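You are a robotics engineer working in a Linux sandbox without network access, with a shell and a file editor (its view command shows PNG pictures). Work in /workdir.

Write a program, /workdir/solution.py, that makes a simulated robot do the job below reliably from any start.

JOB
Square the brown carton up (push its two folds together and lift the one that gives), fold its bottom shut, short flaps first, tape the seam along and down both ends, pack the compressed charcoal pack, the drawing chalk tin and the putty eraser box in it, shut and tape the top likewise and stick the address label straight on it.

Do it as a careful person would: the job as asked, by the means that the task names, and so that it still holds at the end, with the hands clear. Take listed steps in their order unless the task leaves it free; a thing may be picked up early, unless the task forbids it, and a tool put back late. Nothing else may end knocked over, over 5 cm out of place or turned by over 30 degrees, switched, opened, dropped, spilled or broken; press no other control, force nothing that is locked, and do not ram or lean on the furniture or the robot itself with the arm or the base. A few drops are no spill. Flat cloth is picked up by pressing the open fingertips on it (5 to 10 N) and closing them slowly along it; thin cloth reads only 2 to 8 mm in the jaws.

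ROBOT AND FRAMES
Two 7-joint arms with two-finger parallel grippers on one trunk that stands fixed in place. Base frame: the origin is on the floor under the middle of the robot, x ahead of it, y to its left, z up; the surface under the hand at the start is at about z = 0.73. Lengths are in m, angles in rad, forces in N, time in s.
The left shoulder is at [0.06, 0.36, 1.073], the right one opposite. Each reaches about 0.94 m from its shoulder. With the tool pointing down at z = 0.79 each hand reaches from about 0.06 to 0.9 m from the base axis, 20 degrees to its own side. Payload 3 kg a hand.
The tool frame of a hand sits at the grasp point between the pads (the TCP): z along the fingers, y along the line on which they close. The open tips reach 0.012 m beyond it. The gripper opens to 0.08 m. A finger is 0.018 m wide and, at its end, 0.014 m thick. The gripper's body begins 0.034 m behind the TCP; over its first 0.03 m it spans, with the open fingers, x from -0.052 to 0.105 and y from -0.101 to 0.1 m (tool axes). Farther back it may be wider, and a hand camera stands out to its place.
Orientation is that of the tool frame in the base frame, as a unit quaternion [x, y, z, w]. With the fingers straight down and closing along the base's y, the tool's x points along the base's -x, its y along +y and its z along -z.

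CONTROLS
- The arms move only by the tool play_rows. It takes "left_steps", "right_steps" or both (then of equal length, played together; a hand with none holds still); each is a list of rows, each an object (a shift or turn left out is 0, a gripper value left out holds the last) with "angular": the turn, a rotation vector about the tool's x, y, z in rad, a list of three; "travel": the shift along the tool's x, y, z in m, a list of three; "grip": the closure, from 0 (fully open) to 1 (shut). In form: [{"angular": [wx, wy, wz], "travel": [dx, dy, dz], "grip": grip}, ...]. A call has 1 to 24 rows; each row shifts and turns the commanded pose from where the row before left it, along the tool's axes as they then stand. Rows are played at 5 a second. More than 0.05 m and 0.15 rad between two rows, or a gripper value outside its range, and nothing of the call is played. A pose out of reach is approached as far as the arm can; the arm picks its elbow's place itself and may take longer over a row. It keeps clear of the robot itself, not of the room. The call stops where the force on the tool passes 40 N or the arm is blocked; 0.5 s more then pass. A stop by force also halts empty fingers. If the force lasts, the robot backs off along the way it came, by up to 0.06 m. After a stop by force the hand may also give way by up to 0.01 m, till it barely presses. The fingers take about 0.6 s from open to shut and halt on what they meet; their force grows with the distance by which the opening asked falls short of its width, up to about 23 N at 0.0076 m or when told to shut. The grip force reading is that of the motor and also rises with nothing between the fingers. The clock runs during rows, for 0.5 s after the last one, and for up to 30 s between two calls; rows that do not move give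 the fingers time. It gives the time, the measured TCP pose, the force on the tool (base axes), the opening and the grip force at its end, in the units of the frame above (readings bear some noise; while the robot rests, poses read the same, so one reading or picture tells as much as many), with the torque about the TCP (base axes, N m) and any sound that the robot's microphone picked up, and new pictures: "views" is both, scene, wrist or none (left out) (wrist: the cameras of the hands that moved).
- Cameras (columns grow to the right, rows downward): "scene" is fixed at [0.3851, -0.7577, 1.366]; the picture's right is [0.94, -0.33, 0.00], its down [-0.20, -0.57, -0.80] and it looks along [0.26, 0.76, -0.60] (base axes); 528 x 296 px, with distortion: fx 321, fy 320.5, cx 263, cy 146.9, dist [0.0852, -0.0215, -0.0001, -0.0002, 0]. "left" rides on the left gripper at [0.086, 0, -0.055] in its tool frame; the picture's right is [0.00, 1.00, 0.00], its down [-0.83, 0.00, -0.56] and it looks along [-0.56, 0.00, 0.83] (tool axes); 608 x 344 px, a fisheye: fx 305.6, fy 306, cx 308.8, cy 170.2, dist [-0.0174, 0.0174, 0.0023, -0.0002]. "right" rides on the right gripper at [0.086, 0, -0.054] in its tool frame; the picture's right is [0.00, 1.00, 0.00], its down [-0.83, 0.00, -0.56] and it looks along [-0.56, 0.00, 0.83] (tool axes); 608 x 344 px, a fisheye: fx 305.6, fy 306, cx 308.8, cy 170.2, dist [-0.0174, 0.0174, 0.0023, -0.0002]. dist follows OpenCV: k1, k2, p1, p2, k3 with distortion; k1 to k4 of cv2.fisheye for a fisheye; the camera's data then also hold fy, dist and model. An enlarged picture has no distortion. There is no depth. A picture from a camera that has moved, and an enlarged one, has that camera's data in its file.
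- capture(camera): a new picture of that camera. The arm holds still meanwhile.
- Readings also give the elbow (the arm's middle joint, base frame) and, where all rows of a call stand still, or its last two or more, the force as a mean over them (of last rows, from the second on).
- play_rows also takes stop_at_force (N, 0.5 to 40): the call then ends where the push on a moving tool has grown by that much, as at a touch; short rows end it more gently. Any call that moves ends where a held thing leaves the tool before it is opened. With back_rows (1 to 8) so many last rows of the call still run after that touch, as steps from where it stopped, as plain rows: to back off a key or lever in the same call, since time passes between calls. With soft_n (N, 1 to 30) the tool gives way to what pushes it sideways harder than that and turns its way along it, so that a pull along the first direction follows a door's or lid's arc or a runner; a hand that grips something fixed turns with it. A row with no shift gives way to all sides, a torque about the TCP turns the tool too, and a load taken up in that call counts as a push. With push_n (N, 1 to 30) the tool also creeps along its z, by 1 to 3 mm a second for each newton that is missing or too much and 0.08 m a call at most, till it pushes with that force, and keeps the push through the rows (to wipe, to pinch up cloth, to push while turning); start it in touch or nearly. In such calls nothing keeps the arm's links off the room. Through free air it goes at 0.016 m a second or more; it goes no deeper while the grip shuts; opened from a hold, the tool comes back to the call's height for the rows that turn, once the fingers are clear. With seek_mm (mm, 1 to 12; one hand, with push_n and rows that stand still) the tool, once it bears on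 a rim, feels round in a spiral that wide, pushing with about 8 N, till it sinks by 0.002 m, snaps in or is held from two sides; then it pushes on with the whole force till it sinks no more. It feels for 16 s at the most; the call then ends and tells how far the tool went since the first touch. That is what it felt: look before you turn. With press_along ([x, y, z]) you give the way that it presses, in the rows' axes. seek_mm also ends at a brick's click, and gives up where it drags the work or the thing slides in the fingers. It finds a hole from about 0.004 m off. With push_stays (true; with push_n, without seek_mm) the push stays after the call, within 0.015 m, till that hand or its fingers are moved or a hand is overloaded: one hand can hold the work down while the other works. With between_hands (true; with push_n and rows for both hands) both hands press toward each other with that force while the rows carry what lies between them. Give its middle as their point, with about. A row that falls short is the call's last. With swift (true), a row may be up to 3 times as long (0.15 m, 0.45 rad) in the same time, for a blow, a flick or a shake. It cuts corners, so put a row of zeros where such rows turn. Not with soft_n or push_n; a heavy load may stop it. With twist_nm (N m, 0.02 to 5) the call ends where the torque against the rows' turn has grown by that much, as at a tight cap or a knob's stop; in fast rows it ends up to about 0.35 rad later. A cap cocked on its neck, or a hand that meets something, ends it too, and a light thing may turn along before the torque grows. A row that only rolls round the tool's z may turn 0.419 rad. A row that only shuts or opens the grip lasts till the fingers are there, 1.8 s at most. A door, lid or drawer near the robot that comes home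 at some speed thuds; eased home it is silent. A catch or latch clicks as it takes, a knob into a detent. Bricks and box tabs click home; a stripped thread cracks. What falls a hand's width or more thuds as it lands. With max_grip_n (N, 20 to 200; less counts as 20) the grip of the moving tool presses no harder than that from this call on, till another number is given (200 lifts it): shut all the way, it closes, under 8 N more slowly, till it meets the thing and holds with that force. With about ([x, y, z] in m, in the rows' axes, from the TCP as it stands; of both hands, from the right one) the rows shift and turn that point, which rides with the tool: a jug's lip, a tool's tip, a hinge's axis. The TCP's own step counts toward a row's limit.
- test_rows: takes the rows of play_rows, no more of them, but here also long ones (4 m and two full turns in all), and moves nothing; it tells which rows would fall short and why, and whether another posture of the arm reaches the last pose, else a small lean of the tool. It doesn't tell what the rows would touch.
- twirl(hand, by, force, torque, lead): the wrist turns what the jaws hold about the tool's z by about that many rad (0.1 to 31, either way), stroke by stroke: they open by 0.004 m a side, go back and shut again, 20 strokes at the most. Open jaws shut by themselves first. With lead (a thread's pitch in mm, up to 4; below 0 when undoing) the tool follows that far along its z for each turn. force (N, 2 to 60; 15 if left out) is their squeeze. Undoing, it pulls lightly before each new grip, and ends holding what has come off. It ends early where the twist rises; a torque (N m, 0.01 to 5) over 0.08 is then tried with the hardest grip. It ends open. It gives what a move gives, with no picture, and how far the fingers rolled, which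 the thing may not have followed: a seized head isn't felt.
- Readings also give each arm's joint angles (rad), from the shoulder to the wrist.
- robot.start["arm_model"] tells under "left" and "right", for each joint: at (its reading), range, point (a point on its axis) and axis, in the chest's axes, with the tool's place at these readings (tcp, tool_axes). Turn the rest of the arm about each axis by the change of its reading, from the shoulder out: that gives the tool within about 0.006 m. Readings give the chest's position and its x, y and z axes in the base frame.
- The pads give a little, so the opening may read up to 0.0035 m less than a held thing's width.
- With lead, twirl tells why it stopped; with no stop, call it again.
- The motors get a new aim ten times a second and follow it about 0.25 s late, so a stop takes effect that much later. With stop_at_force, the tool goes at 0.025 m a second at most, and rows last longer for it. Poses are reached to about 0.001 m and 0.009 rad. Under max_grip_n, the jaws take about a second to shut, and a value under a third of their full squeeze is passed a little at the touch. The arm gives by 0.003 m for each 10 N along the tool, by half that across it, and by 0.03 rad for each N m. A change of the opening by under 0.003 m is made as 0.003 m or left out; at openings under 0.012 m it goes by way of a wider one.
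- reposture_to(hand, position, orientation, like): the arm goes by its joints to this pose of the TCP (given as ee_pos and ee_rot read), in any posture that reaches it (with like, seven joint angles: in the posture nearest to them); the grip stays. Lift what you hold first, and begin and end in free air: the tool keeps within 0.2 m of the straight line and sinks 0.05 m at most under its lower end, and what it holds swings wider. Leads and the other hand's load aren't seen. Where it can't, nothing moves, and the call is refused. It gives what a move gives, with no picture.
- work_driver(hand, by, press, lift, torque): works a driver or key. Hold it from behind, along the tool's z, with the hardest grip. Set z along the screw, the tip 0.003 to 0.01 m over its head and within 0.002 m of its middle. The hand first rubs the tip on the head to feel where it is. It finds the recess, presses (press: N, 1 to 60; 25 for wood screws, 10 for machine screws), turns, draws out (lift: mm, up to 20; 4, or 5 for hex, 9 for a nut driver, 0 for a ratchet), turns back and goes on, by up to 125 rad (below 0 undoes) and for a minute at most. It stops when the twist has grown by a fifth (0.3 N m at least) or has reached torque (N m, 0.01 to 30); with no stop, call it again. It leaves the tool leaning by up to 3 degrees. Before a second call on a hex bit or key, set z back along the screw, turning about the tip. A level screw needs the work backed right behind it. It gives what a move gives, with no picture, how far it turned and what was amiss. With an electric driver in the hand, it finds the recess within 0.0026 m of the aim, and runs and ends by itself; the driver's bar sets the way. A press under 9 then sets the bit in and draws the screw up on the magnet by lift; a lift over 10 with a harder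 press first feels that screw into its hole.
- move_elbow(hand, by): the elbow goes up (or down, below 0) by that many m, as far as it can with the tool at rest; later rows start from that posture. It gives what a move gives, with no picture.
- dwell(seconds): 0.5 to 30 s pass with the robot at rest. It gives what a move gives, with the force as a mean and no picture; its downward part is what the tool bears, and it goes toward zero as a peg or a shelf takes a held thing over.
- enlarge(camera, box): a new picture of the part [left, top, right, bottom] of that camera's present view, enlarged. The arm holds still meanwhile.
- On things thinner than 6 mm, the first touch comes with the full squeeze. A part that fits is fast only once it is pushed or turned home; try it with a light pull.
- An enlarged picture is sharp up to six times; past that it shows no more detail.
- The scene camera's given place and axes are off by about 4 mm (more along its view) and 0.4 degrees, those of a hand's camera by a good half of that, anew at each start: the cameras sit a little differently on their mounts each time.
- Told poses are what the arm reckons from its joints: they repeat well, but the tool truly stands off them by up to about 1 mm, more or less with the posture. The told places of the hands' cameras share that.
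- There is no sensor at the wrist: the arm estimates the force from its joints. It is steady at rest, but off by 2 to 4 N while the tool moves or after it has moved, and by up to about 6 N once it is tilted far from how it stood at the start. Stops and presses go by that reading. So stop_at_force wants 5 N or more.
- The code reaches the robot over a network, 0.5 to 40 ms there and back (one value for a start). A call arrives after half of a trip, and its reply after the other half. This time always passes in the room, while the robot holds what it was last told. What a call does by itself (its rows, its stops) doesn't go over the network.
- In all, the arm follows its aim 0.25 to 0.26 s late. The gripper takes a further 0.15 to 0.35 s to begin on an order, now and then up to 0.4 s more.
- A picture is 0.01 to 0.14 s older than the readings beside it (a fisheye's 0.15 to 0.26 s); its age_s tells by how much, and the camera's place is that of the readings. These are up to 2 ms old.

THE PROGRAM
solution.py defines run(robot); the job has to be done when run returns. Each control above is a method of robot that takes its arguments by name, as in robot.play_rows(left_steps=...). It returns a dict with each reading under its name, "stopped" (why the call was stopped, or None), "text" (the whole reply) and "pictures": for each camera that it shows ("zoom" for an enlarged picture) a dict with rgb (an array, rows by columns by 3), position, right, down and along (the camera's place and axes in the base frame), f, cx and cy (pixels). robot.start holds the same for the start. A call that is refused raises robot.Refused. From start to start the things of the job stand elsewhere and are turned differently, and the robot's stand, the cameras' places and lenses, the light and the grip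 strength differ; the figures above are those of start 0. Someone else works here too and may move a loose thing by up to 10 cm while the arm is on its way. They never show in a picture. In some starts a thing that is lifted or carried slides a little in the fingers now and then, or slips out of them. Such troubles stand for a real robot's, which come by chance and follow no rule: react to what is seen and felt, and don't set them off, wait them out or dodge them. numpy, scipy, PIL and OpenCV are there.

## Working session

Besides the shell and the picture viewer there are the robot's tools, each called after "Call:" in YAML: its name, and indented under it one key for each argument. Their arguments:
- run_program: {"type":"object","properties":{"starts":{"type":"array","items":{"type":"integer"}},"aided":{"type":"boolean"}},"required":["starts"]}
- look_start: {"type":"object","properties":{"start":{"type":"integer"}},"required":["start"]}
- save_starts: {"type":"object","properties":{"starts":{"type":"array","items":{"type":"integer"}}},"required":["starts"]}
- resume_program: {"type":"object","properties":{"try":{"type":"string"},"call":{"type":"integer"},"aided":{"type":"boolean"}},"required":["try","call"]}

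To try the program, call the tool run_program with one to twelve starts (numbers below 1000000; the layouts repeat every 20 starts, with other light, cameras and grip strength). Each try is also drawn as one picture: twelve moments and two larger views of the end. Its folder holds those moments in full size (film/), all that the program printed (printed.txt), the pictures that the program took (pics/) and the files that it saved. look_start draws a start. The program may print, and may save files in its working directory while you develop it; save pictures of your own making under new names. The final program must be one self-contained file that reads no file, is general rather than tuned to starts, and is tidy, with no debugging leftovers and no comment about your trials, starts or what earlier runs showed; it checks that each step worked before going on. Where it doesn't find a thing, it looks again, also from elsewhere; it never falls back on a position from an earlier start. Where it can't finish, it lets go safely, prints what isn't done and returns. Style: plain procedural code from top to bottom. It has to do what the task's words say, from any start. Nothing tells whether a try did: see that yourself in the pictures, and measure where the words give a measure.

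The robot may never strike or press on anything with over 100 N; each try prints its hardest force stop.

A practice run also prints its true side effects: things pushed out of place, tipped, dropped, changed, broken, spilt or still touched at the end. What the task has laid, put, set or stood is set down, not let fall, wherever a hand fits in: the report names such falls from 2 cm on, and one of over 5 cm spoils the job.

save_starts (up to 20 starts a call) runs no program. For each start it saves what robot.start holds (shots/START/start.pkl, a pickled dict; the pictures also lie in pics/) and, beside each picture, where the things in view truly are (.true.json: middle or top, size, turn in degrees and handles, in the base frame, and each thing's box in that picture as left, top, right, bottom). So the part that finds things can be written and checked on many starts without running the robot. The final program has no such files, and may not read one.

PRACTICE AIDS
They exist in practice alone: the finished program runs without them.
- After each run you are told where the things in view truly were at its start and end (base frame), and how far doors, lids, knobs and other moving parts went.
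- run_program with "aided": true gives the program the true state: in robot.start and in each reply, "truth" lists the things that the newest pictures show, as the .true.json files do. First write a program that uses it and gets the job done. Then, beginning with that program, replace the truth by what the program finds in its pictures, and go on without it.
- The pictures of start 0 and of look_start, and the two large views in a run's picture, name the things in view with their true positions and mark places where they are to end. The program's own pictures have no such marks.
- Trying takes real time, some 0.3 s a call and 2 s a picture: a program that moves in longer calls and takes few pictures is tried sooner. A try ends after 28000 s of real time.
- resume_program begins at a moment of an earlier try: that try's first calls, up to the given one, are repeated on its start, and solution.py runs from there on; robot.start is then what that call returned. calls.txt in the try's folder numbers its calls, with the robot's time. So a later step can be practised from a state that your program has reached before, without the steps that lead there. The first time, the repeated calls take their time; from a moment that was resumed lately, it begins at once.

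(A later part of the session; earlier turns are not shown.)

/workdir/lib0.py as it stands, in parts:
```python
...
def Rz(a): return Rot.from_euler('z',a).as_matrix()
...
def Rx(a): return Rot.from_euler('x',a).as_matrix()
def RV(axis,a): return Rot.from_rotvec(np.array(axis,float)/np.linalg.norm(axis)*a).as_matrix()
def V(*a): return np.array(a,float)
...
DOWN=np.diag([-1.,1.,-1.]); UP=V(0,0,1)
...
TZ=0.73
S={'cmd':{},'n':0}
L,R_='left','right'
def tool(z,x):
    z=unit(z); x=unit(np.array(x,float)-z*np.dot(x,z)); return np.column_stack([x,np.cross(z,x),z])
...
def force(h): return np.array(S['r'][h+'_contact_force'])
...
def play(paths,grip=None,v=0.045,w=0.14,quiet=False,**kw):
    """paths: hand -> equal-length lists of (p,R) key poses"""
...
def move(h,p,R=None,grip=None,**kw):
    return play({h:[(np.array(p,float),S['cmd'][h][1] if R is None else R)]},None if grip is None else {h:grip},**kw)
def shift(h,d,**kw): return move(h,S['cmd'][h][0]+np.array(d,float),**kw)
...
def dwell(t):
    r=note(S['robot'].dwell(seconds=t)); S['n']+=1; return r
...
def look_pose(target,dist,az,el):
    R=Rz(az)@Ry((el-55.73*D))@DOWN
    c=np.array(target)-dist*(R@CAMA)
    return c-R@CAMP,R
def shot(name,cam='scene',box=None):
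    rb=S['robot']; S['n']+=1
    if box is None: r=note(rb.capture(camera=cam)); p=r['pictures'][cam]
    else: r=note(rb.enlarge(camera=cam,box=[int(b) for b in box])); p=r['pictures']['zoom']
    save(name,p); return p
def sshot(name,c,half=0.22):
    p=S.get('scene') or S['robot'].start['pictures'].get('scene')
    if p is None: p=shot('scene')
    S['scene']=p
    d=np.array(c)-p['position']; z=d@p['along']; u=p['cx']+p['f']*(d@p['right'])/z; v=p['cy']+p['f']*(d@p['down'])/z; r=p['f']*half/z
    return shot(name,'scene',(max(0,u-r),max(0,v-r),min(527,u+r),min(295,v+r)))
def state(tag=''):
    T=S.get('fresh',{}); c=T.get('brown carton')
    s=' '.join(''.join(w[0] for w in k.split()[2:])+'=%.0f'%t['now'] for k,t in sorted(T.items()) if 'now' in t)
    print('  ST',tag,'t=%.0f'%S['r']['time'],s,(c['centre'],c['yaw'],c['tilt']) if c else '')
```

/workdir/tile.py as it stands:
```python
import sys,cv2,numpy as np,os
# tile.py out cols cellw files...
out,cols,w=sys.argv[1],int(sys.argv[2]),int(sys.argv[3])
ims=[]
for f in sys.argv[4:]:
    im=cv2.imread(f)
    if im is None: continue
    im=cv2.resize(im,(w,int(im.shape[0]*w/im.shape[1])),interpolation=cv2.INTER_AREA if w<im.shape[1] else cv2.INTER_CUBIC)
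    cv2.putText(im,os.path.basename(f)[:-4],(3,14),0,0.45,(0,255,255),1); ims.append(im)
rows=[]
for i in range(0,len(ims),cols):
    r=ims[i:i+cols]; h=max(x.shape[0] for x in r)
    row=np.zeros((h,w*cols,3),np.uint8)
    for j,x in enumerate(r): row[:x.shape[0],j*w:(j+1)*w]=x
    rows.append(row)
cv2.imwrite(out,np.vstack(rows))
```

Call:
run_program:
  starts: [14]
  aided: true

```text
start 14: the program ran to its end; ended at 15 s after 19 calls; force stops 0; side effects: parcel right is still touched; parcel left is still touched; picture: runs/005_start14/film.png
truly, at the start (base frame, m): brown carton middle [0.643, -0.105, 0.732], turned -90.0 degrees; compressed charcoal pack middle [0.626, 0.267, 0.76], turned -90.0 degrees; brown carton inside top [0.603, -0.105, 0.813], turned -90.0 degrees; drawing chalk tin middle [0.536, 0.282, 0.759], turned -90.0 degrees; putty eraser box middle [0.546, 0.167, 0.765], turned 0.0 degrees; address label middle [0.76, 0.14, 0.805], turned -90.0 degrees; order board middle [0.581, 0.237, 0.746], turned -90.0 degrees; brown carton front bottom flap middle [0.557, -0.105, 0.732], turned to 0.0 degrees (shut 90.0, open 0.0); brown carton left bottom flap middle [0.561, -0.075, 0.738], turned to 0.0 degrees (shut 90.0, open 0.0); brown carton left wall middle [0.643, -0.075, 0.738], turned to 2.0 degrees (shut 90.0, open 0.0); brown carton back bottom flap middle [0.557, -0.265, 0.741], turned to 0.0 degrees (shut 90.0, open 0.0); brown carton back wall middle [0.643, -0.265, 0.741], turned to 178.0 degrees (shut 90.0, open 0.0); brown carton right bottom flap middle [0.561, -0.295, 0.735], turned to -0.0 degrees (shut 90.0, open 0.0); brown carton right wall middle [0.643, -0.295, 0.735], turned to 2.0 degrees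 (shut 90.0, open 0.0); brown carton left top flap middle [0.725, -0.075, 0.738], turned to 0.0 degrees (shut 90.0, open 0.0); brown carton front top flap middle [0.729, -0.105, 0.732], turned to 0.0 degrees (shut 90.0, open 0.0)
truly, at the end (base frame, m): brown carton middle [0.644, -0.096, 0.753], turned -90.0 degrees; compressed charcoal pack middle [0.626, 0.267, 0.76], turned -90.0 degrees; brown carton inside top [0.604, -0.08, 0.833], turned -90.0 degrees; drawing chalk tin middle [0.536, 0.282, 0.759], turned -90.0 degrees; putty eraser box middle [0.546, 0.167, 0.765], turned 0.0 degrees; address label middle [0.76, 0.14, 0.805], turned -90.0 degrees; brown carton left wall middle [0.644, -0.065, 0.753], turned to 2.0 degrees (shut 90.0, open 0.0); brown carton right wall middle [0.643, -0.282, 0.792], turned to 2.0 degrees (shut 90.0, open 0.0); brown carton left top flap middle [0.726, -0.065, 0.753], turned to 0.0 degrees (shut 90.0, open 0.0); brown carton back wall middle [0.643, -0.251, 0.793], turned to 178.0 degrees (shut 90.0, open 0.0); brown carton left bottom flap middle [0.562, -0.065, 0.753], turned to 0.0 degrees (shut 90.0, open 0.0); brown carton right bottom flap middle [0.561, -0.281, 0.792], turned to -0.0 degrees (shut 90.0, open 0.0); brown carton right top flap middle [0.725, -0.282, 0.792], turned to -0.0 degrees (shut 90.0, open 0.0); red tape gun middle [0.674, -0.496, 0.759], turned 10.0 degrees; brown carton front top flap middle [0.73, -0.096, 0.753], turned to 0.0 degrees (shut 90.0, open 0.0); brown carton front bottom flap middle [0.558, -0.095, 0.753], turned to 0.0 degrees (shut 90.0, open 0.0)
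truly, parts that move: brown carton front bottom flap turns from 90 (shut) to 0 (open) degrees: 0 at the start, 0 to 0 on the way, 0 at the end; brown carton left bottom flap turns from 90 (shut) to 0 (open) degrees: 0 at the start, 0 to 0 on the way, 0 at the end; brown carton left wall turns from 90 (shut) to 0 (open) degrees: 2 at the start, 2 to 2 on the way, 2 at the end; brown carton back bottom flap turns from 90 (shut) to 0 (open) degrees: 0 at the start, 0 to 0 on the way, 0 at the end; brown carton back wall turns from 90 (shut) to 0 (open) degrees: 178 at the start, 178 to 178 on the way, 178 at the end; brown carton right bottom flap turns from 90 (shut) to 0 (open) degrees: -0 at the start, -0 to -0 on the way, -0 at the end; brown carton right wall turns from 90 (shut) to 0 (open) degrees: 2 at the start, 2 to 2 on the way, 2 at the end; brown carton left top flap turns from 90 (shut) to 0 (open) degrees: 0 at the start, 0 to 0 on the way, 0 at the end
6] 0.005 F [-0.2, -1.3, 0.7] op 0.048
#4 r [ 0.6428 -0.3913  0.7436] err [-0.2  0.7  0.1] 0.003 F [-0.1, 0.3, 1.0] op 0.048
  ST  t=5 bbf=0 btf=0 bw=178 lbf=0 ltf=0 lw=2 rbf=-0 rtf=-0 rw=2 ([0.643, -0.105, 0.732], -90.0, 0)
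#5 l [0.6426 0.0187 0.7435] err [-0.4 -0.3  0. ] 0.005 F [0.2, 0.8, -0.1] op 0.048
#5 r [ 0.6424 -0.3885  0.7436] err [-0.6  0.5  0.1] 0.003 F [0.5, 0.4, 0.8] op 0.048
  ST  t=6 bbf=0 btf=0 bw=178 lbf=0 ltf=0 lw=2 rbf=-0 rtf=-0 rw=2 ([0.643, -0.105, 0.732], -90.0, 0)
#6 l [0.6427 0.0159 0.7435] err [-0.3 -0.1  0. ] 0.005 F [0.1, 1.0, 0.4] op 0.048
#6 r [ 0.6426 -0.3859  0.7437] err [-0.4  0.1  0.2] 0.003 F [1.1, 0.8, 0.4] op 0.048
  ST  t=7 bbf=0 btf=0 bw=178 lbf=0 ltf=0 lw=2 rbf=-0 rtf=-0 rw=2 ([0.643, -0.105, 0.732], -90.0, 0)
#7 l [0.643  0.0134 0.7436] err [0.  0.4 0.1] 0.005 F [0.3, 3.1, 0.3] op 0.048
#7 r [ 0.6429 -0.3837  0.7436] err [-0.1 -0.7  0.1] 0.003 F [-0.4, -1.1, 1.6] op 0.048
  ST  t=8 bbf=0 btf=0 bw=178 lbf=0 ltf=0 lw=2 rbf=-0 rtf=-0 rw=2 ([0.643, -0.105, 0.732], -90.0, 0)
#8 l [0.643  0.0146 0.7437] err [0.  1.6 0.2] 0.005 F [0.1, 5.0, 0.7] op 0.048
#8 r [ 0.6428 -0.3825  0.7438] err [-0.2 -2.5  0.3] 0.003 F [0.0, -5.5, 1.8] op 0.048
  ST  t=8 bbf=0 btf=0 bw=178 lbf=0 ltf=0 lw=2 rbf=-0 rtf=-0 rw=2 ([0.643, -0.104, 0.732], -90.0, 0)
#9 l [0.6434 0.016  0.7437] err [0.4 3.  0.2] 0.007 F [0.5, 7.2, 1.1] op 0.048
#9 r [ 0.6426 -0.3811  0.7439] err [-0.4 -4.1  0.4] 0.003 F [-3.0, -8.1, 0.8] op 0.048
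  ST  t=9 bbf=0 btf=0 bw=178 lbf=0 ltf=0 lw=2 rbf=-0 rtf=-0 rw=2 ([0.643, -0.102, 0.732], -90.0, 0)
#10 r [ 0.6428 -0.3822  0.7497] err [-0.2 -1.8 -0.2] 0.003 F [-0.9, -1.8, 1.1] op 0.048
  ST  t=10 bbf=0 bw=178 ftf=0 lbf=0 ltf=0 lw=2 rbf=-0 rtf=-0 rw=2 ([0.643, -0.103, 0.733], -90.0, 1)
#12 r [ 0.6421 -0.381   0.7639] err [-0.9 -2.4  0.1] 0.003 F [0.1, -4.2, 0.4] op 0.048
  ST  t=11 bw=178 fbf=0 ftf=0 lbf=0 ltf=0 lw=2 rbf=-0 rtf=-0 rw=2 ([0.643, -0.103, 0.737], -90.0, 3)
#14 r [ 0.6422 -0.3793  0.7768] err [-0.8 -3.8 -0.6] 0.005 F [-1.1, -8.2, 0.4] op 0.048
  ST  t=12 bw=178 fbf=0 ftf=0 lbf=0 ltf=0 lw=2 rbf=-0 rtf=-0 rw=2 ([0.643, -0.102, 0.741], -90.0, 5)
#16 r [ 0.6428 -0.3767  0.7906] err [-0.2 -5.3 -0.1] 0.005 F [-0.6, -11.5, 1.4] op 0.048
  ST  t=14 bw=178 fbf=0 ftf=0 lbf=0 ltf=0 lw=2 rbf=-0 rtf=-0 rw=2 ([0.643, -0.1, 0.745], -90.0, 7)
#18 r [ 0.6424 -0.3685  0.8175] err [-0.6 -8.9  1.5] 0.009 F [1.2, -17.8, 2.2] op 0.048
  ST  t=15 bw=178 fbf=0 ftf=0 lbf=0 ltf=0 lw=2 rbf=-0 rtf=-0 rw=2 ([0.644, -0.096, 0.753], -90.0, 11)
```

```bash
cd /workdir; cat > e1.py <<'EOF'
def job():
    c=S['T']['brown carton']; O=V(*c['centre'][:2],TZ); a=c['yaw']*D
    ex=V(np.cos(a),np.sin(a),0); ez=np.cross(UP,ex)
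    A=O-0.11*ex; B=O+0.11*ex; C=O+0.27*ex
    RL=tool(-UP,-ex); RR=tool(-UP,ex)
    pl=A-0.02*ex+0.0135*UP; pr=C+0.02*ex+0.0135*UP
    play({L:[(pl+0.15*UP,RL),(pl+0.02*UP,RL)],R_:[(pr+0.15*UP,RR),(pr+0.02*UP,RR)]},{L:0.4,R_:0.4},quiet=True)
    play({L:[(pl,RL)],R_:[(pr,RR)]},v=0.01,quiet=True)
    play({L:[(pl+0.014*ex,RL)],R_:[(pr-0.014*ex,RR)]},v=0.005,quiet=True)
    shift(R_,0.015*UP,v=0.005)
    sshot('a0',O+0.08*ex,0.3); state()
    for i in range(6):
        play({h:[(S['cmd'][h][0]+s*0.003*ex,S['cmd'][h][1])] for h,s in ((L,1),(R_,-1))},v=0.01); state()
        if S['fresh']['brown carton back wall']['now']<172: break
    sshot('a1',O+0.08*ex,0.3); state()
    for i in range(4):
        shift(R_,0.012*UP-0.004*ex,v=0.005); state()
    sshot('a2',O+0.08*ex,0.3); state()
EOF
cat lib0.py e1.py > solution.py
```

```text
(no output)
```

Call:
run_program:
  starts: [14]
  aided: true

```text
start 14: the program ran to its end; ended at 12 s after 12 calls; force stops 1, the hardest at 40 N; side effects: none; picture: runs/006_start14/film.png
truly, at the start (base frame, m): brown carton middle [0.643, -0.105, 0.732], turned -90.0 degrees; compressed charcoal pack middle [0.626, 0.267, 0.76], turned -90.0 degrees; brown carton inside top [0.603, -0.105, 0.813], turned -90.0 degrees; drawing chalk tin middle [0.536, 0.282, 0.759], turned -90.0 degrees; putty eraser box middle [0.546, 0.167, 0.765], turned 0.0 degrees; address label middle [0.76, 0.14, 0.805], turned -90.0 degrees; order board middle [0.581, 0.237, 0.746], turned -90.0 degrees; brown carton front bottom flap middle [0.557, -0.105, 0.732], turned to 0.0 degrees (shut 90.0, open 0.0); brown carton left bottom flap middle [0.561, -0.075, 0.738], turned to 0.0 degrees (shut 90.0, open 0.0); brown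 carton left wall middle [0.643, -0.075, 0.738], turned to 2.0 degrees (shut 90.0, open 0.0); brown carton back bottom flap middle [0.557, -0.265, 0.741], turned to 0.0 degrees (shut 90.0, open 0.0); brown carton back wall middle [0.643, -0.265, 0.741], turned to 178.0 degrees (shut 90.0, open 0.0); brown carton right bottom flap middle [0.561, -0.295, 0.735], turned to -0.0 degrees (shut 90.0, open 0.0); brown carton right wall middle [0.643, -0.295, 0.735], turned to 2.0 degrees (shut 90.0, open 0.0); brown carton left top flap middle [0.725, -0.075, 0.738], turned to 0.0 degrees (shut 90.0, open 0.0); brown carton front top flap middle [0.729, -0.105, 0.732], turned to 0.0 degrees (shut 90.0, open 0.0)
truly, at the end (base frame, m): brown carton middle [0.643, -0.106, 0.732], turned -90.0 degrees; compressed charcoal pack middle [0.626, 0.267, 0.76], turned -90.0 degrees; brown carton inside top [0.603, -0.106, 0.813], turned -90.0 degrees; drawing chalk tin middle [0.536, 0.282, 0.759], turned -90.0 degrees; putty eraser box middle [0.546, 0.167, 0.765], turned 0.0 degrees; address label middle [0.76, 0.14, 0.805], turned -90.0 degrees; brown carton right wall middle [0.643, -0.296, 0.735], turned to 2.0 degrees (shut 90.0, open 0.0); brown carton left wall middle [0.643, -0.076, 0.738], turned to 2.0 degrees (shut 90.0, open 0.0); brown carton back wall middle [0.643, -0.266, 0.741], turned to 178.0 degrees (shut 90.0, open 0.0); brown carton left top flap middle [0.725, -0.076, 0.738], turned to 0.0 degrees (shut 90.0, open 0.0); red tape gun middle [0.674, -0.496, 0.759], turned 10.0 degrees; brown carton right bottom flap middle [0.561, -0.296, 0.735], turned to -0.0 degrees (shut 90.0, open 0.0); brown carton right top flap middle [0.725, -0.296, 0.735], turned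 to -0.0 degrees (shut 90.0, open 0.0); brown carton left bottom flap middle [0.561, -0.076, 0.738], turned to 0.0 degrees (shut 90.0, open 0.0); brown carton front top flap middle [0.729, -0.106, 0.732], turned to 0.0 degrees (shut 90.0, open 0.0); brown carton back bottom flap middle [0.557, -0.266, 0.741], turned to 0.0 degrees (shut 90.0, open 0.0)
truly, parts that move: brown carton front bottom flap turns from 90 (shut) to 0 (open) degrees: 0 at the start, 0 to 0 on the way, 0 at the end; brown carton left bottom flap turns from 90 (shut) to 0 (open) degrees: 0 at the start, 0 to 0 on the way, 0 at the end; brown carton left wall turns from 90 (shut) to 0 (open) degrees: 2 at the start, 2 to 7.1 on the way, 2 at the end; brown carton back bottom flap turns from 90 (shut) to 0 (open) degrees: 0 at the start, 0 to 0 on the way, 0 at the end; brown carton back wall turns from 90 (shut) to 0 (open) degrees: 178 at the start, 172.9 to 178 on the way, 178 at the end; brown carton right bottom flap turns from 90 (shut) to 0 (open) degrees: -0 at the start, -0 to -0 on the way, -0 at the end; brown carton right wall turns from 90 (shut) to 0 (open) degrees: 2 at the start, 2 to 7.1 on the way, 2 at the end; brown carton left top flap turns from 90 (shut) to 0 (open) degrees: 0 at the start, 0 to 0 on the way, 0 at the end
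#4 r [ 0.6428 -0.3833  0.7584] err [-0.2 -2.3 -0.1] 0.003 F [0.4, -3.1, -0.2] op 0.048
  ST  t=7 bbf=0 bw=178 ftf=0 lbf=0 ltf=0 lw=2 rbf=-0 rtf=-0 rw=2 ([0.643, -0.105, 0.736], -90.0, 2)
#6 l [0.6442 0.0134 0.7427] err [ 1.2  5.4 -0.8] 0.005 F [0.4, 10.1, 1.2] op 0.048
#6 r [ 0.6428 -0.3832  0.7587] err [-0.2 -5.2  0.2] 0.005 F [-0.4, -9.6, -0.8] op 0.048
  ST  t=8 bbf=0 bw=178 ftf=0 lbf=0 ltf=0 lw=2 rbf=-0 rtf=-0 rw=2 ([0.643, -0.105, 0.736], -90.0, 2)
#7 l [0.6447 0.0132 0.7427] err [ 1.7  8.2 -0.8] 0.007 F [0.0, 16.0, 2.2] op 0.048
#7 r [ 0.6422 -0.3834  0.7592] err [-0.8 -8.4  0.7] 0.008 F [-0.4, -15.4, 0.2] op 0.048
  ST  t=8 bbf=0 bw=178 ftf=0 lbf=0 ltf=0 lw=2 rbf=-0 rtf=-0 rw=2 ([0.643, -0.105, 0.735], -90.0, 2)
#8 l [0.6456 0.0133 0.7427] err [ 2.6 11.3 -0.8] 0.01 F [0.3, 21.2, 3.4] op 0.048
#8 r [ 0.6423 -0.3829  0.7591] err [ -0.7 -10.9   0.6] 0.009 F [-0.3, -20.0, 1.1] op 0.048
  ST  t=9 bbf=0 bw=173 ftf=0 lbf=0 ltf=0 lw=7 rbf=-0 rtf=-0 rw=7 ([0.643, -0.105, 0.732], -90.0, 0)
#9 l [0.6461 0.0132 0.7427] err [ 3.1 14.2 -0.8] 0.014 F [-0.3, 28.1, 4.5] op 0.048
#9 r [ 0.6422 -0.3824  0.7602] err [ -0.8 -13.4   1.7] 0.01 F [0.6, -24.6, 1.4] op 0.048
  ST  t=10 bbf=0 bw=173 ftf=0 lbf=0 ltf=0 lw=7 rbf=-0 rtf=-0 rw=7 ([0.643, -0.105, 0.732], -90.0, 0)
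#10 l [0.6467 0.0129 0.7428] err [ 3.7 16.9 -0.7] 0.019 F [-0.4, 33.5, 5.4] op 0.048
#10 r [ 0.6424 -0.3825  0.7606] err [ -0.6 -16.5   2.1] 0.013 F [0.2, -31.7, 2.3] op 0.048
  ST  t=11 bbf=0 bw=173 ftf=0 lbf=0 ltf=0 lw=7 rbf=-0 rtf=-0 rw=7 ([0.643, -0.105, 0.732], -90.0, 0)
STOPPED stopped in row 1 (left hand): the force on the tool passed its limit at 40 N (the readings are from after the stop); the commanded pose is now the measured one
  ST halt t=12 bbf=0 btf=0 bw=178 fbf=0 ftf=0 lbf=0 ltf=0 lw=2 rbf=-0 ([0.643, -0.106, 0.732], -90.0, 0)
```

```bash
cd /workdir; cat > e1.py <<'EOF'
def job():
    c=S['T']['brown carton']; O=V(*c['centre'][:2],TZ); a=c['yaw']*D
    ex=V(np.cos(a),np.sin(a),0); ez=np.cross(UP,ex)
    A=O-0.11*ex; B=O+0.11*ex; C=O+0.27*ex
    move(L,(0.55,0.15,1.05),DOWN,quiet=True)
    p,R=look_pose((0.52,0.15,1.10),0.45,90*D,5*D); move(R_,p,R); shot('h0','right',(200,50,420,270))
    move(L,(0.55,0.15,1.05),Rz(90*D)@DOWN,quiet=True); shot('h1','right',(200,50,420,270))
    move(L,(0.55,0.15,1.05),Rx(-90*D)@DOWN,quiet=True); shot('h2','right',(200,70,420,290))
    move(L,(0.55,0.15,1.05),DOWN,quiet=True); move(R_,(0.6,-0.35,1.05),DOWN,quiet=True)
    RL=tool(-UP,-ex); RR=tool(-UP,ex)
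    pl=A-0.02*ex+0.0135*UP; pr=C+0.02*ex+0.0135*UP
    play({L:[(pl+0.15*UP,RL),(pl+0.02*UP,RL)],R_:[(pr+0.15*UP,RR),(pr+0.02*UP,RR)]},{L:0.4,R_:0.4},quiet=True)
    play({L:[(pl,RL)],R_:[(pr,RR)]},v=0.01,quiet=True)
    play({L:[(pl+0.014*ex,RL)],R_:[(pr-0.014*ex,RR)]},v=0.005,quiet=True)
    shift(R_,0.018*UP,v=0.005)
    play({h:[(S['cmd'][h][0]+s*0.010*ex,S['cmd'][h][1])] for h,s in ((L,1),(R_,-1))},v=0.005); state()
    def arc(t,sq): return B+0.16*(np.cos(t*D)*ex+np.sin(t*D)*UP)+(0.009-sq)*ex+0.006*UP
    play({R_:[(arc(12,0.012),RR),(arc(20,0.005),RR),(arc(30,0.002),RR)],L:[(pl+0.022*ex,RL),(pl+0.016*ex,RL),(pl+0.013*ex,RL)]},v=0.01); state()
    play({R_:[(arc(t,0.0),RR) for t in (40,50,60)]},v=0.02); sshot('a0',O+0.08*ex,0.3); state()
    play({R_:[(arc(t,0.0),RR) for t in (55,50,45)]+[(arc(45,-0.03),RR)]},v=0.02); sshot('a1',O+0.08*ex,0.3); state()
    dwell(10); state()
EOF
cat lib0.py e1.py > solution.py
```

```text
(no output)
```

Call:
run_program:
  starts: [14]
  aided: true

```text
start 14: the program ran to its end; ended at 41 s after 20 calls; force stops 0; side effects: none; picture: runs/007_start14/film.png
truly, at the start (base frame, m): brown carton middle [0.643, -0.105, 0.732], turned -90.0 degrees; compressed charcoal pack middle [0.626, 0.267, 0.76], turned -90.0 degrees; brown carton inside top [0.603, -0.105, 0.813], turned -90.0 degrees; drawing chalk tin middle [0.536, 0.282, 0.759], turned -90.0 degrees; putty eraser box middle [0.546, 0.167, 0.765], turned 0.0 degrees; address label middle [0.76, 0.14, 0.805], turned -90.0 degrees; order board middle [0.581, 0.237, 0.746], turned -90.0 degrees; brown carton front bottom flap middle [0.557, -0.105, 0.732], turned to 0.0 degrees (shut 90.0, open 0.0); brown carton left bottom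 flap middle [0.561, -0.075, 0.738], turned to 0.0 degrees (shut 90.0, open 0.0); brown carton left wall middle [0.643, -0.075, 0.738], turned to 2.0 degrees (shut 90.0, open 0.0); brown carton back bottom flap middle [0.557, -0.265, 0.741], turned to 0.0 degrees (shut 90.0, open 0.0); brown carton back wall middle [0.643, -0.265, 0.741], turned to 178.0 degrees (shut 90.0, open 0.0); brown carton right bottom flap middle [0.561, -0.295, 0.735], turned to -0.0 degrees (shut 90.0, open 0.0); brown carton right wall middle [0.643, -0.295, 0.735], turned to 2.0 degrees (shut 90.0, open 0.0); brown carton left top flap middle [0.725, -0.075, 0.738], turned to 0.0 degrees (shut 90.0, open 0.0); brown carton front top flap middle [0.729, -0.105, 0.732], turned to 0.0 degrees (shut 90.0, open 0.0)
truly, at the end (base frame, m): brown carton middle [0.643, -0.109, 0.732], turned -90.0 degrees; compressed charcoal pack middle [0.626, 0.267, 0.76], turned -90.0 degrees; brown carton inside top [0.604, -0.109, 0.813], turned -90.0 degrees; drawing chalk tin middle [0.536, 0.282, 0.759], turned -90.0 degrees; putty eraser box middle [0.546, 0.167, 0.765], turned 0.0 degrees; address label middle [0.76, 0.14, 0.805], turned -90.0 degrees; brown carton left wall middle [0.643, -0.076, 0.753], turned to 12.7 degrees (shut 90.0, open 0.0); brown carton left bottom flap middle [0.561, -0.076, 0.753], turned to 0.0 degrees (shut 90.0, open 0.0); brown carton left top flap middle [0.726, -0.076, 0.753], turned to 0.0 degrees (shut 90.0, open 0.0); brown carton right wall middle [0.643, -0.297, 0.749], turned to 12.7 degrees (shut 90.0, open 0.0); brown carton back wall middle [0.643, -0.265, 0.771], turned to 167.3 degrees (shut 90.0, open 0.0); brown carton right bottom flap middle [0.56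, -0.297, 0.749], turned to -0.0 degrees (shut 90.0, open 0.0); brown carton right top flap middle [0.725, -0.297, 0.749], turned to -0.0 degrees (shut 90.0, open 0.0); brown carton front bottom flap middle [0.557, -0.109, 0.732], turned to 0.0 degrees (shut 90.0, open 0.0); brown carton front top flap middle [0.73, -0.109, 0.732], turned to 0.1 degrees (shut 90.0, open 0.0); brown carton back bottom flap middle [0.557, -0.265, 0.771], turned to 0.0 degrees (shut 90.0, open 0.0)
truly, parts that move: brown carton front bottom flap turns from 90 (shut) to 0 (open) degrees: 0 at the start, 0 to 0 on the way, 0 at the end; brown carton left bottom flap turns from 90 (shut) to 0 (open) degrees: 0 at the start, 0 to 0 on the way, 0 at the end; brown carton left wall turns from 90 (shut) to 0 (open) degrees: 2 at the start, 2 to 58.7 on the way, 12.7 at the end; brown carton back bottom flap turns from 90 (shut) to 0 (open) degrees: 0 at the start, 0 to 0 on the way, 0 at the end; brown carton back wall turns from 90 (shut) to 0 (open) degrees: 178 at the start, 121.4 to 178 on the way, 167.3 at the end; brown carton right bottom flap turns from 90 (shut) to 0 (open) degrees: -0 at the start, -0 to -0 on the way, -0 at the end; brown carton right wall turns from 90 (shut) to 0 (open) degrees: 2 at the start, 2 to 58.7 on the way, 12.7 at the end; brown carton left top flap turns from 90 (shut) to 0 (open) degrees: 0 at the start, 0 to 0 on the way, 0 at the end
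#2 r [ 0.5191 -0.2014  1.171 ] err [-0.9 -0.1  0. ] 0.006 F [-2.0, 0.6, 1.9] op 0.08
#13 r [ 0.6424 -0.3835  0.7617] err [-0.6 -2.5  0.2] 0.005 F [-0.8, -3.2, 1.2] op 0.048
#14 l [0.6455 0.0125 0.7439] err [ 2.5 11.5  0.4] 0.014 F [-1.0, 24.9, 4.5] op 0.048
#14 r [ 0.6423 -0.383   0.763 ] err [ -0.7 -12.    1.5] 0.014 F [0.1, -23.1, 2.9] op 0.048
  ST  t=25 bbf=0 bw=172 ftf=0 lbf=0 ltf=0 lw=8 rbf=-0 rtf=-0 rw=8 ([0.645, -0.106, 0.732], -90.0, 0)
#15 r [ 0.6423 -0.3646  0.8176] err [-0.7 -4.   1.6] 0.005 F [-1.0, -6.8, 1.2] op 0.048
#15 l [0.6436 0.0154 0.7437] err [0.6 3.4 0.2] 0.002 F [1.9, 7.2, 0.3] op 0.048
  ST  t=27 bbf=0 bw=152 fbf=0 ftf=0 lbf=0 ltf=0 lw=28 rbf=-0 rtf=-0 rw=28 ([0.643, -0.104, 0.732], -90.0, 0)
#16 r [ 0.6434 -0.312   0.8773] err [ 0.4 -8.   2.7] 0.009 F [0.8, -12.5, 6.0] op 0.048
  ST  t=29 bbf=0 btf=0 bw=121 ftf=0 lbf=0 ltf=0 lw=59 rbf=-0 rtf=-0 rw=59 ([0.645, -0.107, 0.732], -90.0, 0)
#18 r [ 0.6427 -0.3668  0.85  ] err [-0.3  0.3  0.9] 0.004 F [-1.4, 1.5, 1.4] op 0.048
  ST  t=30 bbf=0 bw=167 fbf=0 ftf=0 lbf=0 ltf=0 lw=13 rbf=-0 rtf=-0 rw=13 ([0.643, -0.109, 0.732], -90.0, 0)
  ST  t=41 bbf=0 bw=167 fbf=0 ftf=0 lbf=0 ltf=0 lw=13 rbf=-0 rtf=-0 rw=13 ([0.643, -0.109, 0.732], -90.0, 0)
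```

```bash
cd /workdir/runs/007_start14; python3 ../../tile.py ../../v/t.png 3 520 h0.png h1.png h2.png a0.png a1.png; python3 -c "
import pickle
for n in ['h0','h1','h2']:
  p=pickle.load(open(n+'.pkl','rb')); print({k:v for k,v in p.items() if k!='rgb'},p['rgb'].shape)"
```

```text
{'position': array([ 0.5201, -0.298 ,  1.1383]), 'right': array([-1.    , -0.0016, -0.0016]), 'down': array([-0.0017,  0.0845,  0.9965]), 'along': array([-0.0015,  0.9965, -0.0845]), 'f': 759.8, 'cx': 300.3, 'cy': 334.5, 'age_s': 0.221} (608, 608, 3)
{'position': array([ 0.5203, -0.2981,  1.1381]), 'right': array([-1.0e+00,  1.6e-03,  6.0e-04]), 'down': array([7.000e-04, 8.460e-02, 9.964e-01]), 'along': array([ 0.0015,  0.9964, -0.0846]), 'f': 759.8, 'cx': 300.3, 'cy': 334.5, 'age_s': 0.229} (608, 608, 3)
{'position': array([ 0.5203, -0.2982,  1.1381]), 'right': array([-1.0e+00,  1.8e-03,  2.0e-04]), 'down': array([4.000e-04, 8.460e-02, 9.964e-01]), 'along': array([ 0.0018,  0.9964, -0.0846]), 'f': 760.3, 'cx': 300.1, 'cy': 274.2, 'age_s': 0.226} (608, 608, 3)
```

View /workdir/v/t.png

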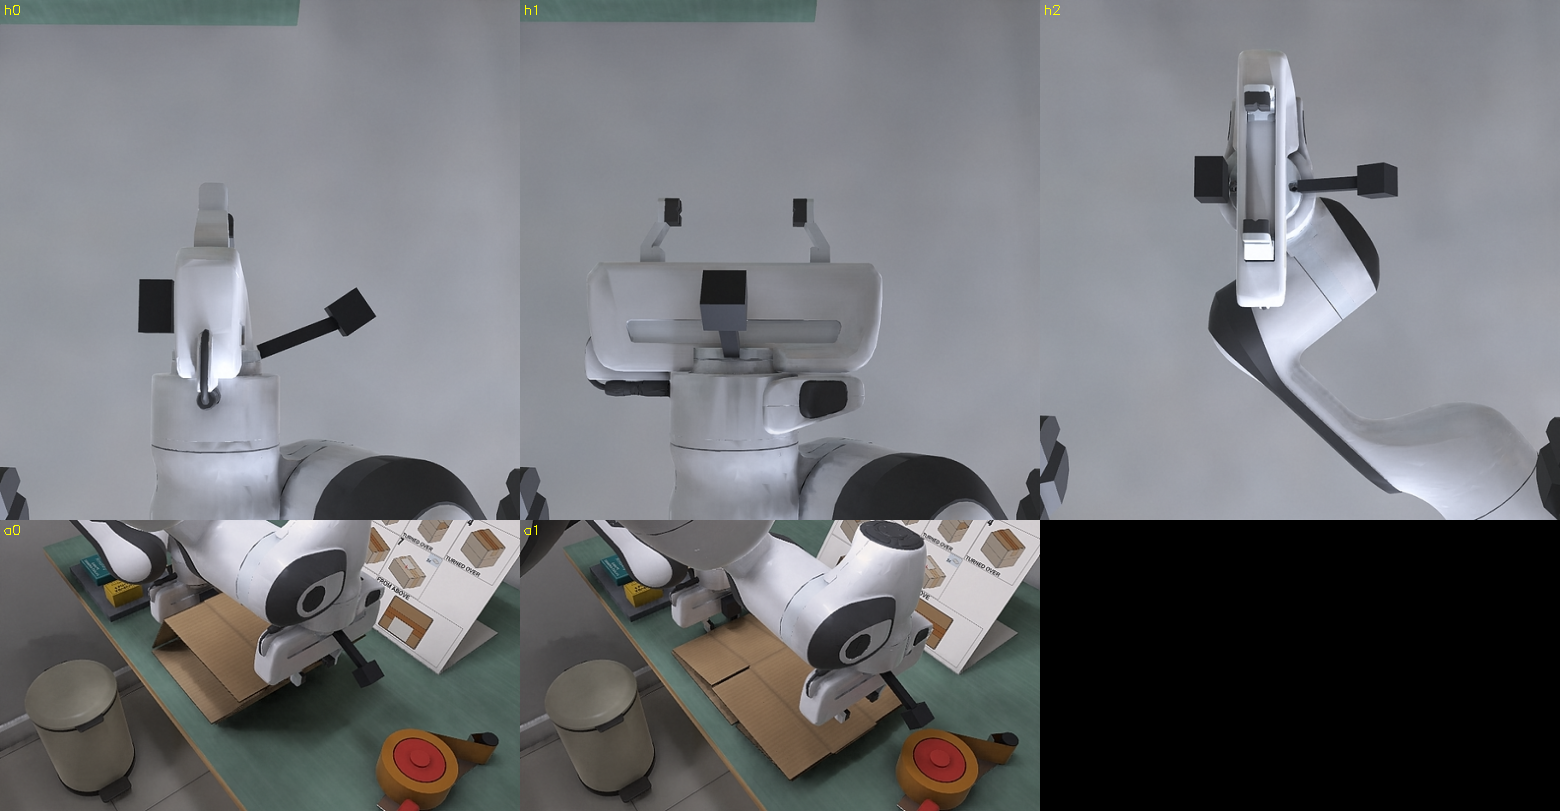

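```bash
cd /workdir; cat > e1.py <<'EOF'
def job():
    c=S['T']['brown carton']; O=V(*c['centre'][:2],TZ); a=c['yaw']*D
    ex=V(np.cos(a),np.sin(a),0); ez=np.cross(UP,ex)
    A=O-0.11*ex; B=O+0.11*ex; C=O+0.27*ex
    RL=tool(-UP,-ex); RR=tool(-UP,ex)
    pl=A-0.02*ex+0.0135*UP; pr=C+0.02*ex+0.0135*UP
    play({L:[(pl+0.15*UP,RL),(pl+0.02*UP,RL)],R_:[(pr+0.15*UP,RR),(pr+0.02*UP,RR)]},{L:0.4,R_:0.4},quiet=True)
    play({L:[(pl,RL)],R_:[(pr,RR)]},v=0.01,quiet=True)
    play({L:[(pl+0.014*ex,RL)],R_:[(pr-0.014*ex,RR)]},v=0.005,quiet=True)
    shift(R_,0.018*UP,v=0.005,quiet=True)
    play({h:[(S['cmd'][h][0]+s*0.010*ex,S['cmd'][h][1])] for h,s in ((L,1),(R_,-1))},v=0.005,quiet=True); state()
    def arc(t,sq): return B+0.16*(np.cos(t*D)*ex+np.sin(t*D)*UP)+(0.009-sq)*ex+0.006*UP
    play({R_:[(arc(12,0.012),RR),(arc(20,0.005),RR),(arc(30,0.0),RR)],L:[(pl+0.022*ex,RL),(pl+0.016*ex,RL),(pl+0.011*ex,RL)]},v=0.01); state()
    play({R_:[(arc(t,0.0),RR) for t in (40,50)]},v=0.02); state()
    def lp(t): return (A+min(-0.009,0.058/np.tan(t*D)-0.055)*ex+0.0135*UP,RL)
    for ts in ((55,60,70),(80,90)):
        play({R_:[(arc(t,0.0),RR) for t in ts],L:[lp(t) for t in ts]},v=0.02); sshot('a%d'%ts[-1],O+0.08*ex,0.3); state()
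    move(R_,B+0.009*ex+(0.164-0.034)*UP,v=0.01); state()
    shift(R_,-0.002*UP); state()
    shift(L,-0.02*ex+0.25*UP); state()
    dwell(1); print(force(R_))
    for t in (100,110,120,130):
        Cc=B+0.16*(np.cos(t*D)*ex+np.sin(t*D)*UP)
        Q=RV(ez,-(t-90)*D*(1 if np.cross(ex,UP)@ez<0 else -1)*0.0)@RR
        move(R_,Cc+(0.009+0.046*np.tan((t-90)*D)*0.0)*ex-0.03*UP+(t-90)/40*0.0*UP,Q,v=0.02); state()
        if t==110: break
    sshot('a2',O+0.08*ex,0.3); state()
    shift(R_,0.04*UP+0.03*ex,v=0.01); state()
    shift(R_,0.05*ex,v=0.01); state()
    shift(R_,0.05*ex,v=0.01); state()
    sshot('a3',O+0.08*ex,0.3); state()
EOF
cat lib0.py e1.py > solution.py
```

```text
(no output)
```

Call:
run_program:
  starts: [14]
  aided: true

```text
start 14: the program ran to its end; ended at 26 s after 22 calls; force stops 0; side effects: none; picture: runs/008_start14/film.png
truly, at the start (base frame, m): brown carton middle [0.643, -0.105, 0.732], turned -90.0 degrees; compressed charcoal pack middle [0.626, 0.267, 0.76], turned -90.0 degrees; brown carton inside top [0.603, -0.105, 0.813], turned -90.0 degrees; drawing chalk tin middle [0.536, 0.282, 0.759], turned -90.0 degrees; putty eraser box middle [0.546, 0.167, 0.765], turned 0.0 degrees; address label middle [0.76, 0.14, 0.805], turned -90.0 degrees; order board middle [0.581, 0.237, 0.746], turned -90.0 degrees; brown carton front bottom flap middle [0.557, -0.105, 0.732], turned to 0.0 degrees (shut 90.0, open 0.0); brown carton left bottom flap middle [0.561, -0.075, 0.738], turned to 0.0 degrees (shut 90.0, open 0.0); brown carton left wall middle [0.643, -0.075, 0.738], turned to 2.0 degrees (shut 90.0, open 0.0); brown carton back bottom flap middle [0.557, -0.265, 0.741], turned to 0.0 degrees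 (shut 90.0, open 0.0); brown carton back wall middle [0.643, -0.265, 0.741], turned to 178.0 degrees (shut 90.0, open 0.0); brown carton right bottom flap middle [0.561, -0.295, 0.735], turned to -0.0 degrees (shut 90.0, open 0.0); brown carton right wall middle [0.643, -0.295, 0.735], turned to 2.0 degrees (shut 90.0, open 0.0); brown carton left top flap middle [0.725, -0.075, 0.738], turned to 0.0 degrees (shut 90.0, open 0.0); brown carton front top flap middle [0.729, -0.105, 0.732], turned to 0.0 degrees (shut 90.0, open 0.0)
truly, at the end (base frame, m): brown carton middle [0.637, -0.027, 0.732], turned -92.0 degrees; compressed charcoal pack middle [0.626, 0.267, 0.76], turned -90.0 degrees; brown carton inside top [0.597, -0.025, 0.813], turned -92.0 degrees; drawing chalk tin middle [0.536, 0.282, 0.759], turned -90.0 degrees; putty eraser box middle [0.546, 0.167, 0.765], turned 0.0 degrees; address label middle [0.759, 0.141, 0.805], turned -91.0 degrees; brown carton right wall middle [0.632, -0.201, 0.781], turned to 37.5 degrees (shut 90.0, open 0.0); brown carton back wall middle [0.633, -0.153, 0.833], turned to 142.5 degrees (shut 90.0, open 0.0); brown carton right top flap middle [0.714, -0.204, 0.781], turned to 0.0 degrees (shut 90.0, open 0.0); brown carton back top flap middle [0.719, -0.156, 0.833], turned to 0.0 degrees (shut 90.0, open 0.0); brown carton right bottom flap middle [0.549, -0.199, 0.781], turned to -0.0 degrees (shut 90.0, open 0.0); brown carton back bottom flap middle [0.547, -0.151, 0.833], turned to 0.0 degrees (shut 90.0, open 0.0); brown carton left wall middle [0.638, 0.021, 0.784], turned to 37.5 degrees (shut 90.0, open 0.0); brown carton left top flap middle [0.721, 0.018, 0.783], turned to 1.3 degrees (shut 90.0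, open 0.0); brown carton left bottom flap middle [0.556, 0.023, 0.784], turned to 0.0 degrees (shut 90.0, open 0.0); red tape gun middle [0.674, -0.496, 0.759], turned 10.0 degrees
truly, parts that move: brown carton front bottom flap turns from 90 (shut) to 0 (open) degrees: 0 at the start, 0 to 0.1 on the way, 0.1 at the end; brown carton left bottom flap turns from 90 (shut) to 0 (open) degrees: 0 at the start, 0 to 0 on the way, 0 at the end; brown carton left wall turns from 90 (shut) to 0 (open) degrees: 2 at the start, 2 to 95.6 on the way, 37.5 at the end; brown carton back bottom flap turns from 90 (shut) to 0 (open) degrees: 0 at the start, 0 to 0 on the way, 0 at the end; brown carton back wall turns from 90 (shut) to 0 (open) degrees: 178 at the start, 84.4 to 178 on the way, 142.5 at the end; brown carton right bottom flap turns from 90 (shut) to 0 (open) degrees: -0 at the start, -0 to -0 on the way, -0 at the end; brown carton right wall turns from 90 (shut) to 0 (open) degrees: 2 at the start, 2 to 95.6 on the way, 37.5 at the end; brown carton left top flap turns from 90 (shut) to 0 (open) degrees: 0 at the start, 0 to 1.3 on the way, 1.3 at the end
0, 0)
#7 r [ 0.6431 -0.3292  0.861 ] err [ 0.1 -2.4  2.4] 0.005 F [-0.1, -6.5, 5.3] op 0.048
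  ST  t=11 bbf=0 bw=131 fbf=0 ftf=0 lbf=0 ltf=0 lw=49 rbf=-0 rtf=-0 rw=49 ([0.643, -0.103, 0.732], -90.0, 0)
#8 r [ 0.6432 -0.2815  0.8885] err [ 0.2 -2.8  2.1] 0.004 F [-0.6, -5.6, 5.6] op 0.048
#8 l [0.6446 0.0402 0.7463] err [1.6 1.3 2.8] 0.02 F [0.5, 3.4, 6.4] op 0.048
  ST  t=12 bbf=0 btf=0 bw=111 ftf=0 lbf=0 ltf=0 lw=69 rbf=-0 rtf=-0 rw=69 ([0.644, -0.101, 0.732], -90.0, 0)
#10 r [ 0.6423 -0.2256  0.8957] err [-0.7 -1.6 -0.3] 0.0 F [-0.9, -4.5, 1.6] op 0.048
#10 l [0.6435 0.0593 0.745 ] err [ 0.5 -0.7  1.5] 0.015 F [3.8, -1.1, 2.2] op 0.048
  ST  t=14 bbf=0 btf=0 bw=92 lbf=0 ltf=0 lw=88 rbf=-0 rtf=-0 rw=88 ([0.642, -0.107, 0.739], -90.0, 4)
#12 r [ 0.6432 -0.2257  0.8624] err [ 0.2 -1.7  2.4] 0.003 F [1.4, -3.1, 3.4] op 0.048
  ST  t=15 bbf=0 btf=0 bw=87 lbf=0 ltf=0 lw=93 rbf=-0 rtf=0 rw=93 ([0.642, -0.109, 0.732], -90.0, 0)
#13 r [ 0.6433 -0.2253  0.8623] err [ 0.3 -1.3  4.3] 0.003 F [-0.3, -4.4, 7.4] op 0.048
  ST  t=16 bbf=0 btf=0 bw=87 lbf=0 ltf=0 lw=93 rbf=-0 rtf=0 rw=93 ([0.642, -0.109, 0.732], -90.0, 0)
#14 l [0.6426 0.0801 0.993 ] err [-0.4  0.1 -0.5] 0.003 F [-0.3, 0.0, -0.1] op 0.048
  ST  t=18 bbf=0 btf=0 bw=86 fbf=0 ftf=0 ltf=0 lw=94 rbf=-0 rtf=0 rw=94 ([0.642, -0.108, 0.732], -90.0, 0)
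[1.1 1.7 5.9]
#16 r [ 0.6427 -0.1957  0.8587] err [-0.3  0.5  1.1] 0.0 F [-0.3, -0.8, 2.7] op 0.048
  ST  t=20 bbf=0 btf=0 bw=84 fbf=0 ftf=0 ltf=0 lw=96 rbf=-0 rtf=0 rw=96 ([0.642, -0.084, 0.732], -90.0, 0)
#17 r [ 0.6429 -0.1677  0.8517] err [-0.1  1.6  1.3] 0.007 F [-2.9, 1.9, 5.6] op 0.048
  ST  t=21 bbf=0 btf=0 bw=88 fbf=0 ftf=0 ltf=0 lw=92 rbf=-0 rtf=0 rw=92 ([0.641, -0.043, 0.732], -90.0, 0)
  ST  t=21 bbf=0 btf=0 bw=88 fbf=0 ftf=0 ltf=0 lw=92 rbf=-0 rtf=0 rw=92 ([0.641, -0.043, 0.732], -90.0, 0)
#19 r [ 0.6428 -0.1986  0.8907] err [-0.2  0.7  0.3] 0.002 F [-1.0, 0.8, 0.3] op 0.048
  ST  t=23 bbf=0 btf=0 bw=111 ftf=0 lbf=0 ltf=1 lw=69 rbf=-0 rtf=0 rw=69 ([0.637, -0.027, 0.738], -92.0, 3)
#20 r [ 0.6422 -0.2492  0.8905] err [-0.8  0.1  0.1] 0.002 F [-0.7, 2.3, 1.6] op 0.048
  ST  t=24 bbf=0 btf=0 bw=142 lbf=0 ltf=1 lw=38 rbf=-0 rtf=0 rw=38 ([0.637, -0.027, 0.732], -92.0, 0)
#21 r [ 0.6429 -0.2989  0.8909] err [-0.1  0.4  0.5] 0.002 F [-1.7, 2.9, 1.7] op 0.048
  ST  t=26 bbf=0 btf=0 bw=142 lbf=0 ltf=1 lw=38 rbf=-0 rtf=0 rw=38 ([0.637, -0.027, 0.732], -92.0, 0)
  ST  t=26 bbf=0 btf=0 bw=142 lbf=0 ltf=1 lw=38 rbf=-0 rtf=0 rw=38 ([0.637, -0.027, 0.732], -92.0, 0)
```

```bash
cd /workdir; cat > e1.py <<'EOF'
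def job():
    S['scene']=shot('s'); state()
    c=S['T']['brown carton']; O=V(*c['centre'][:2],TZ); a=c['yaw']*D
    ex=V(np.cos(a),np.sin(a),0); ez=np.cross(UP,ex); n=-ez
    f=S['T'].get('brown carton left bottom flap'); print(f)
    H=O-0.107*ex+0.043*n+0.085*UP-0.005*ex
    t=25*D; Q=tool(-n*np.cos(t)-UP*np.sin(t),-UP)
    Q=tool(-n*np.cos(t)-UP*np.sin(t),-UP)
    def tip(phi,r=0.06):
        d=n*np.cos(phi*D)+ex*np.sin(phi*D); o=-ex*np.cos(phi*D)+n*np.sin(phi*D)
        pt=H+r*d+0.002*o
        side=0.014*(1 if phi<90 else -1)
        return pt-side*ex-0.012*Q[:,2]
    move(L,(0.42,0.1,1.0),DOWN,grip=1)
    move(L,tip(0)+0.04*n+0.05*UP-0.02*ex,Q); print(S['r']['left_joint angles'])
    move(L,tip(0,0.07)-0.01*ex,Q)
    shot('b0'); state()
    last=0
    for phi in (30,60,90,90,110,125):
        seq=[p for p in range(0,phi+1,5)]
        play({L:[(tip(p,0.068 if p<=90 else 0.05),Q) for p in seq]},v=0.02,quiet=True); state('in %d'%phi)
        if last==phi: dwell(15); state('held')
        if phi in (90,125) and last!=phi: shot('b%d'%phi)
        play({L:[(tip(p,0.068 if p<=90 else 0.05),Q) for p in seq[::-1]]},v=0.02,quiet=True); state('out')
        last=phi
    shot('b1'); state()
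EOF
cat lib0.py e1.py > solution.py
```

```text
(no output)
```

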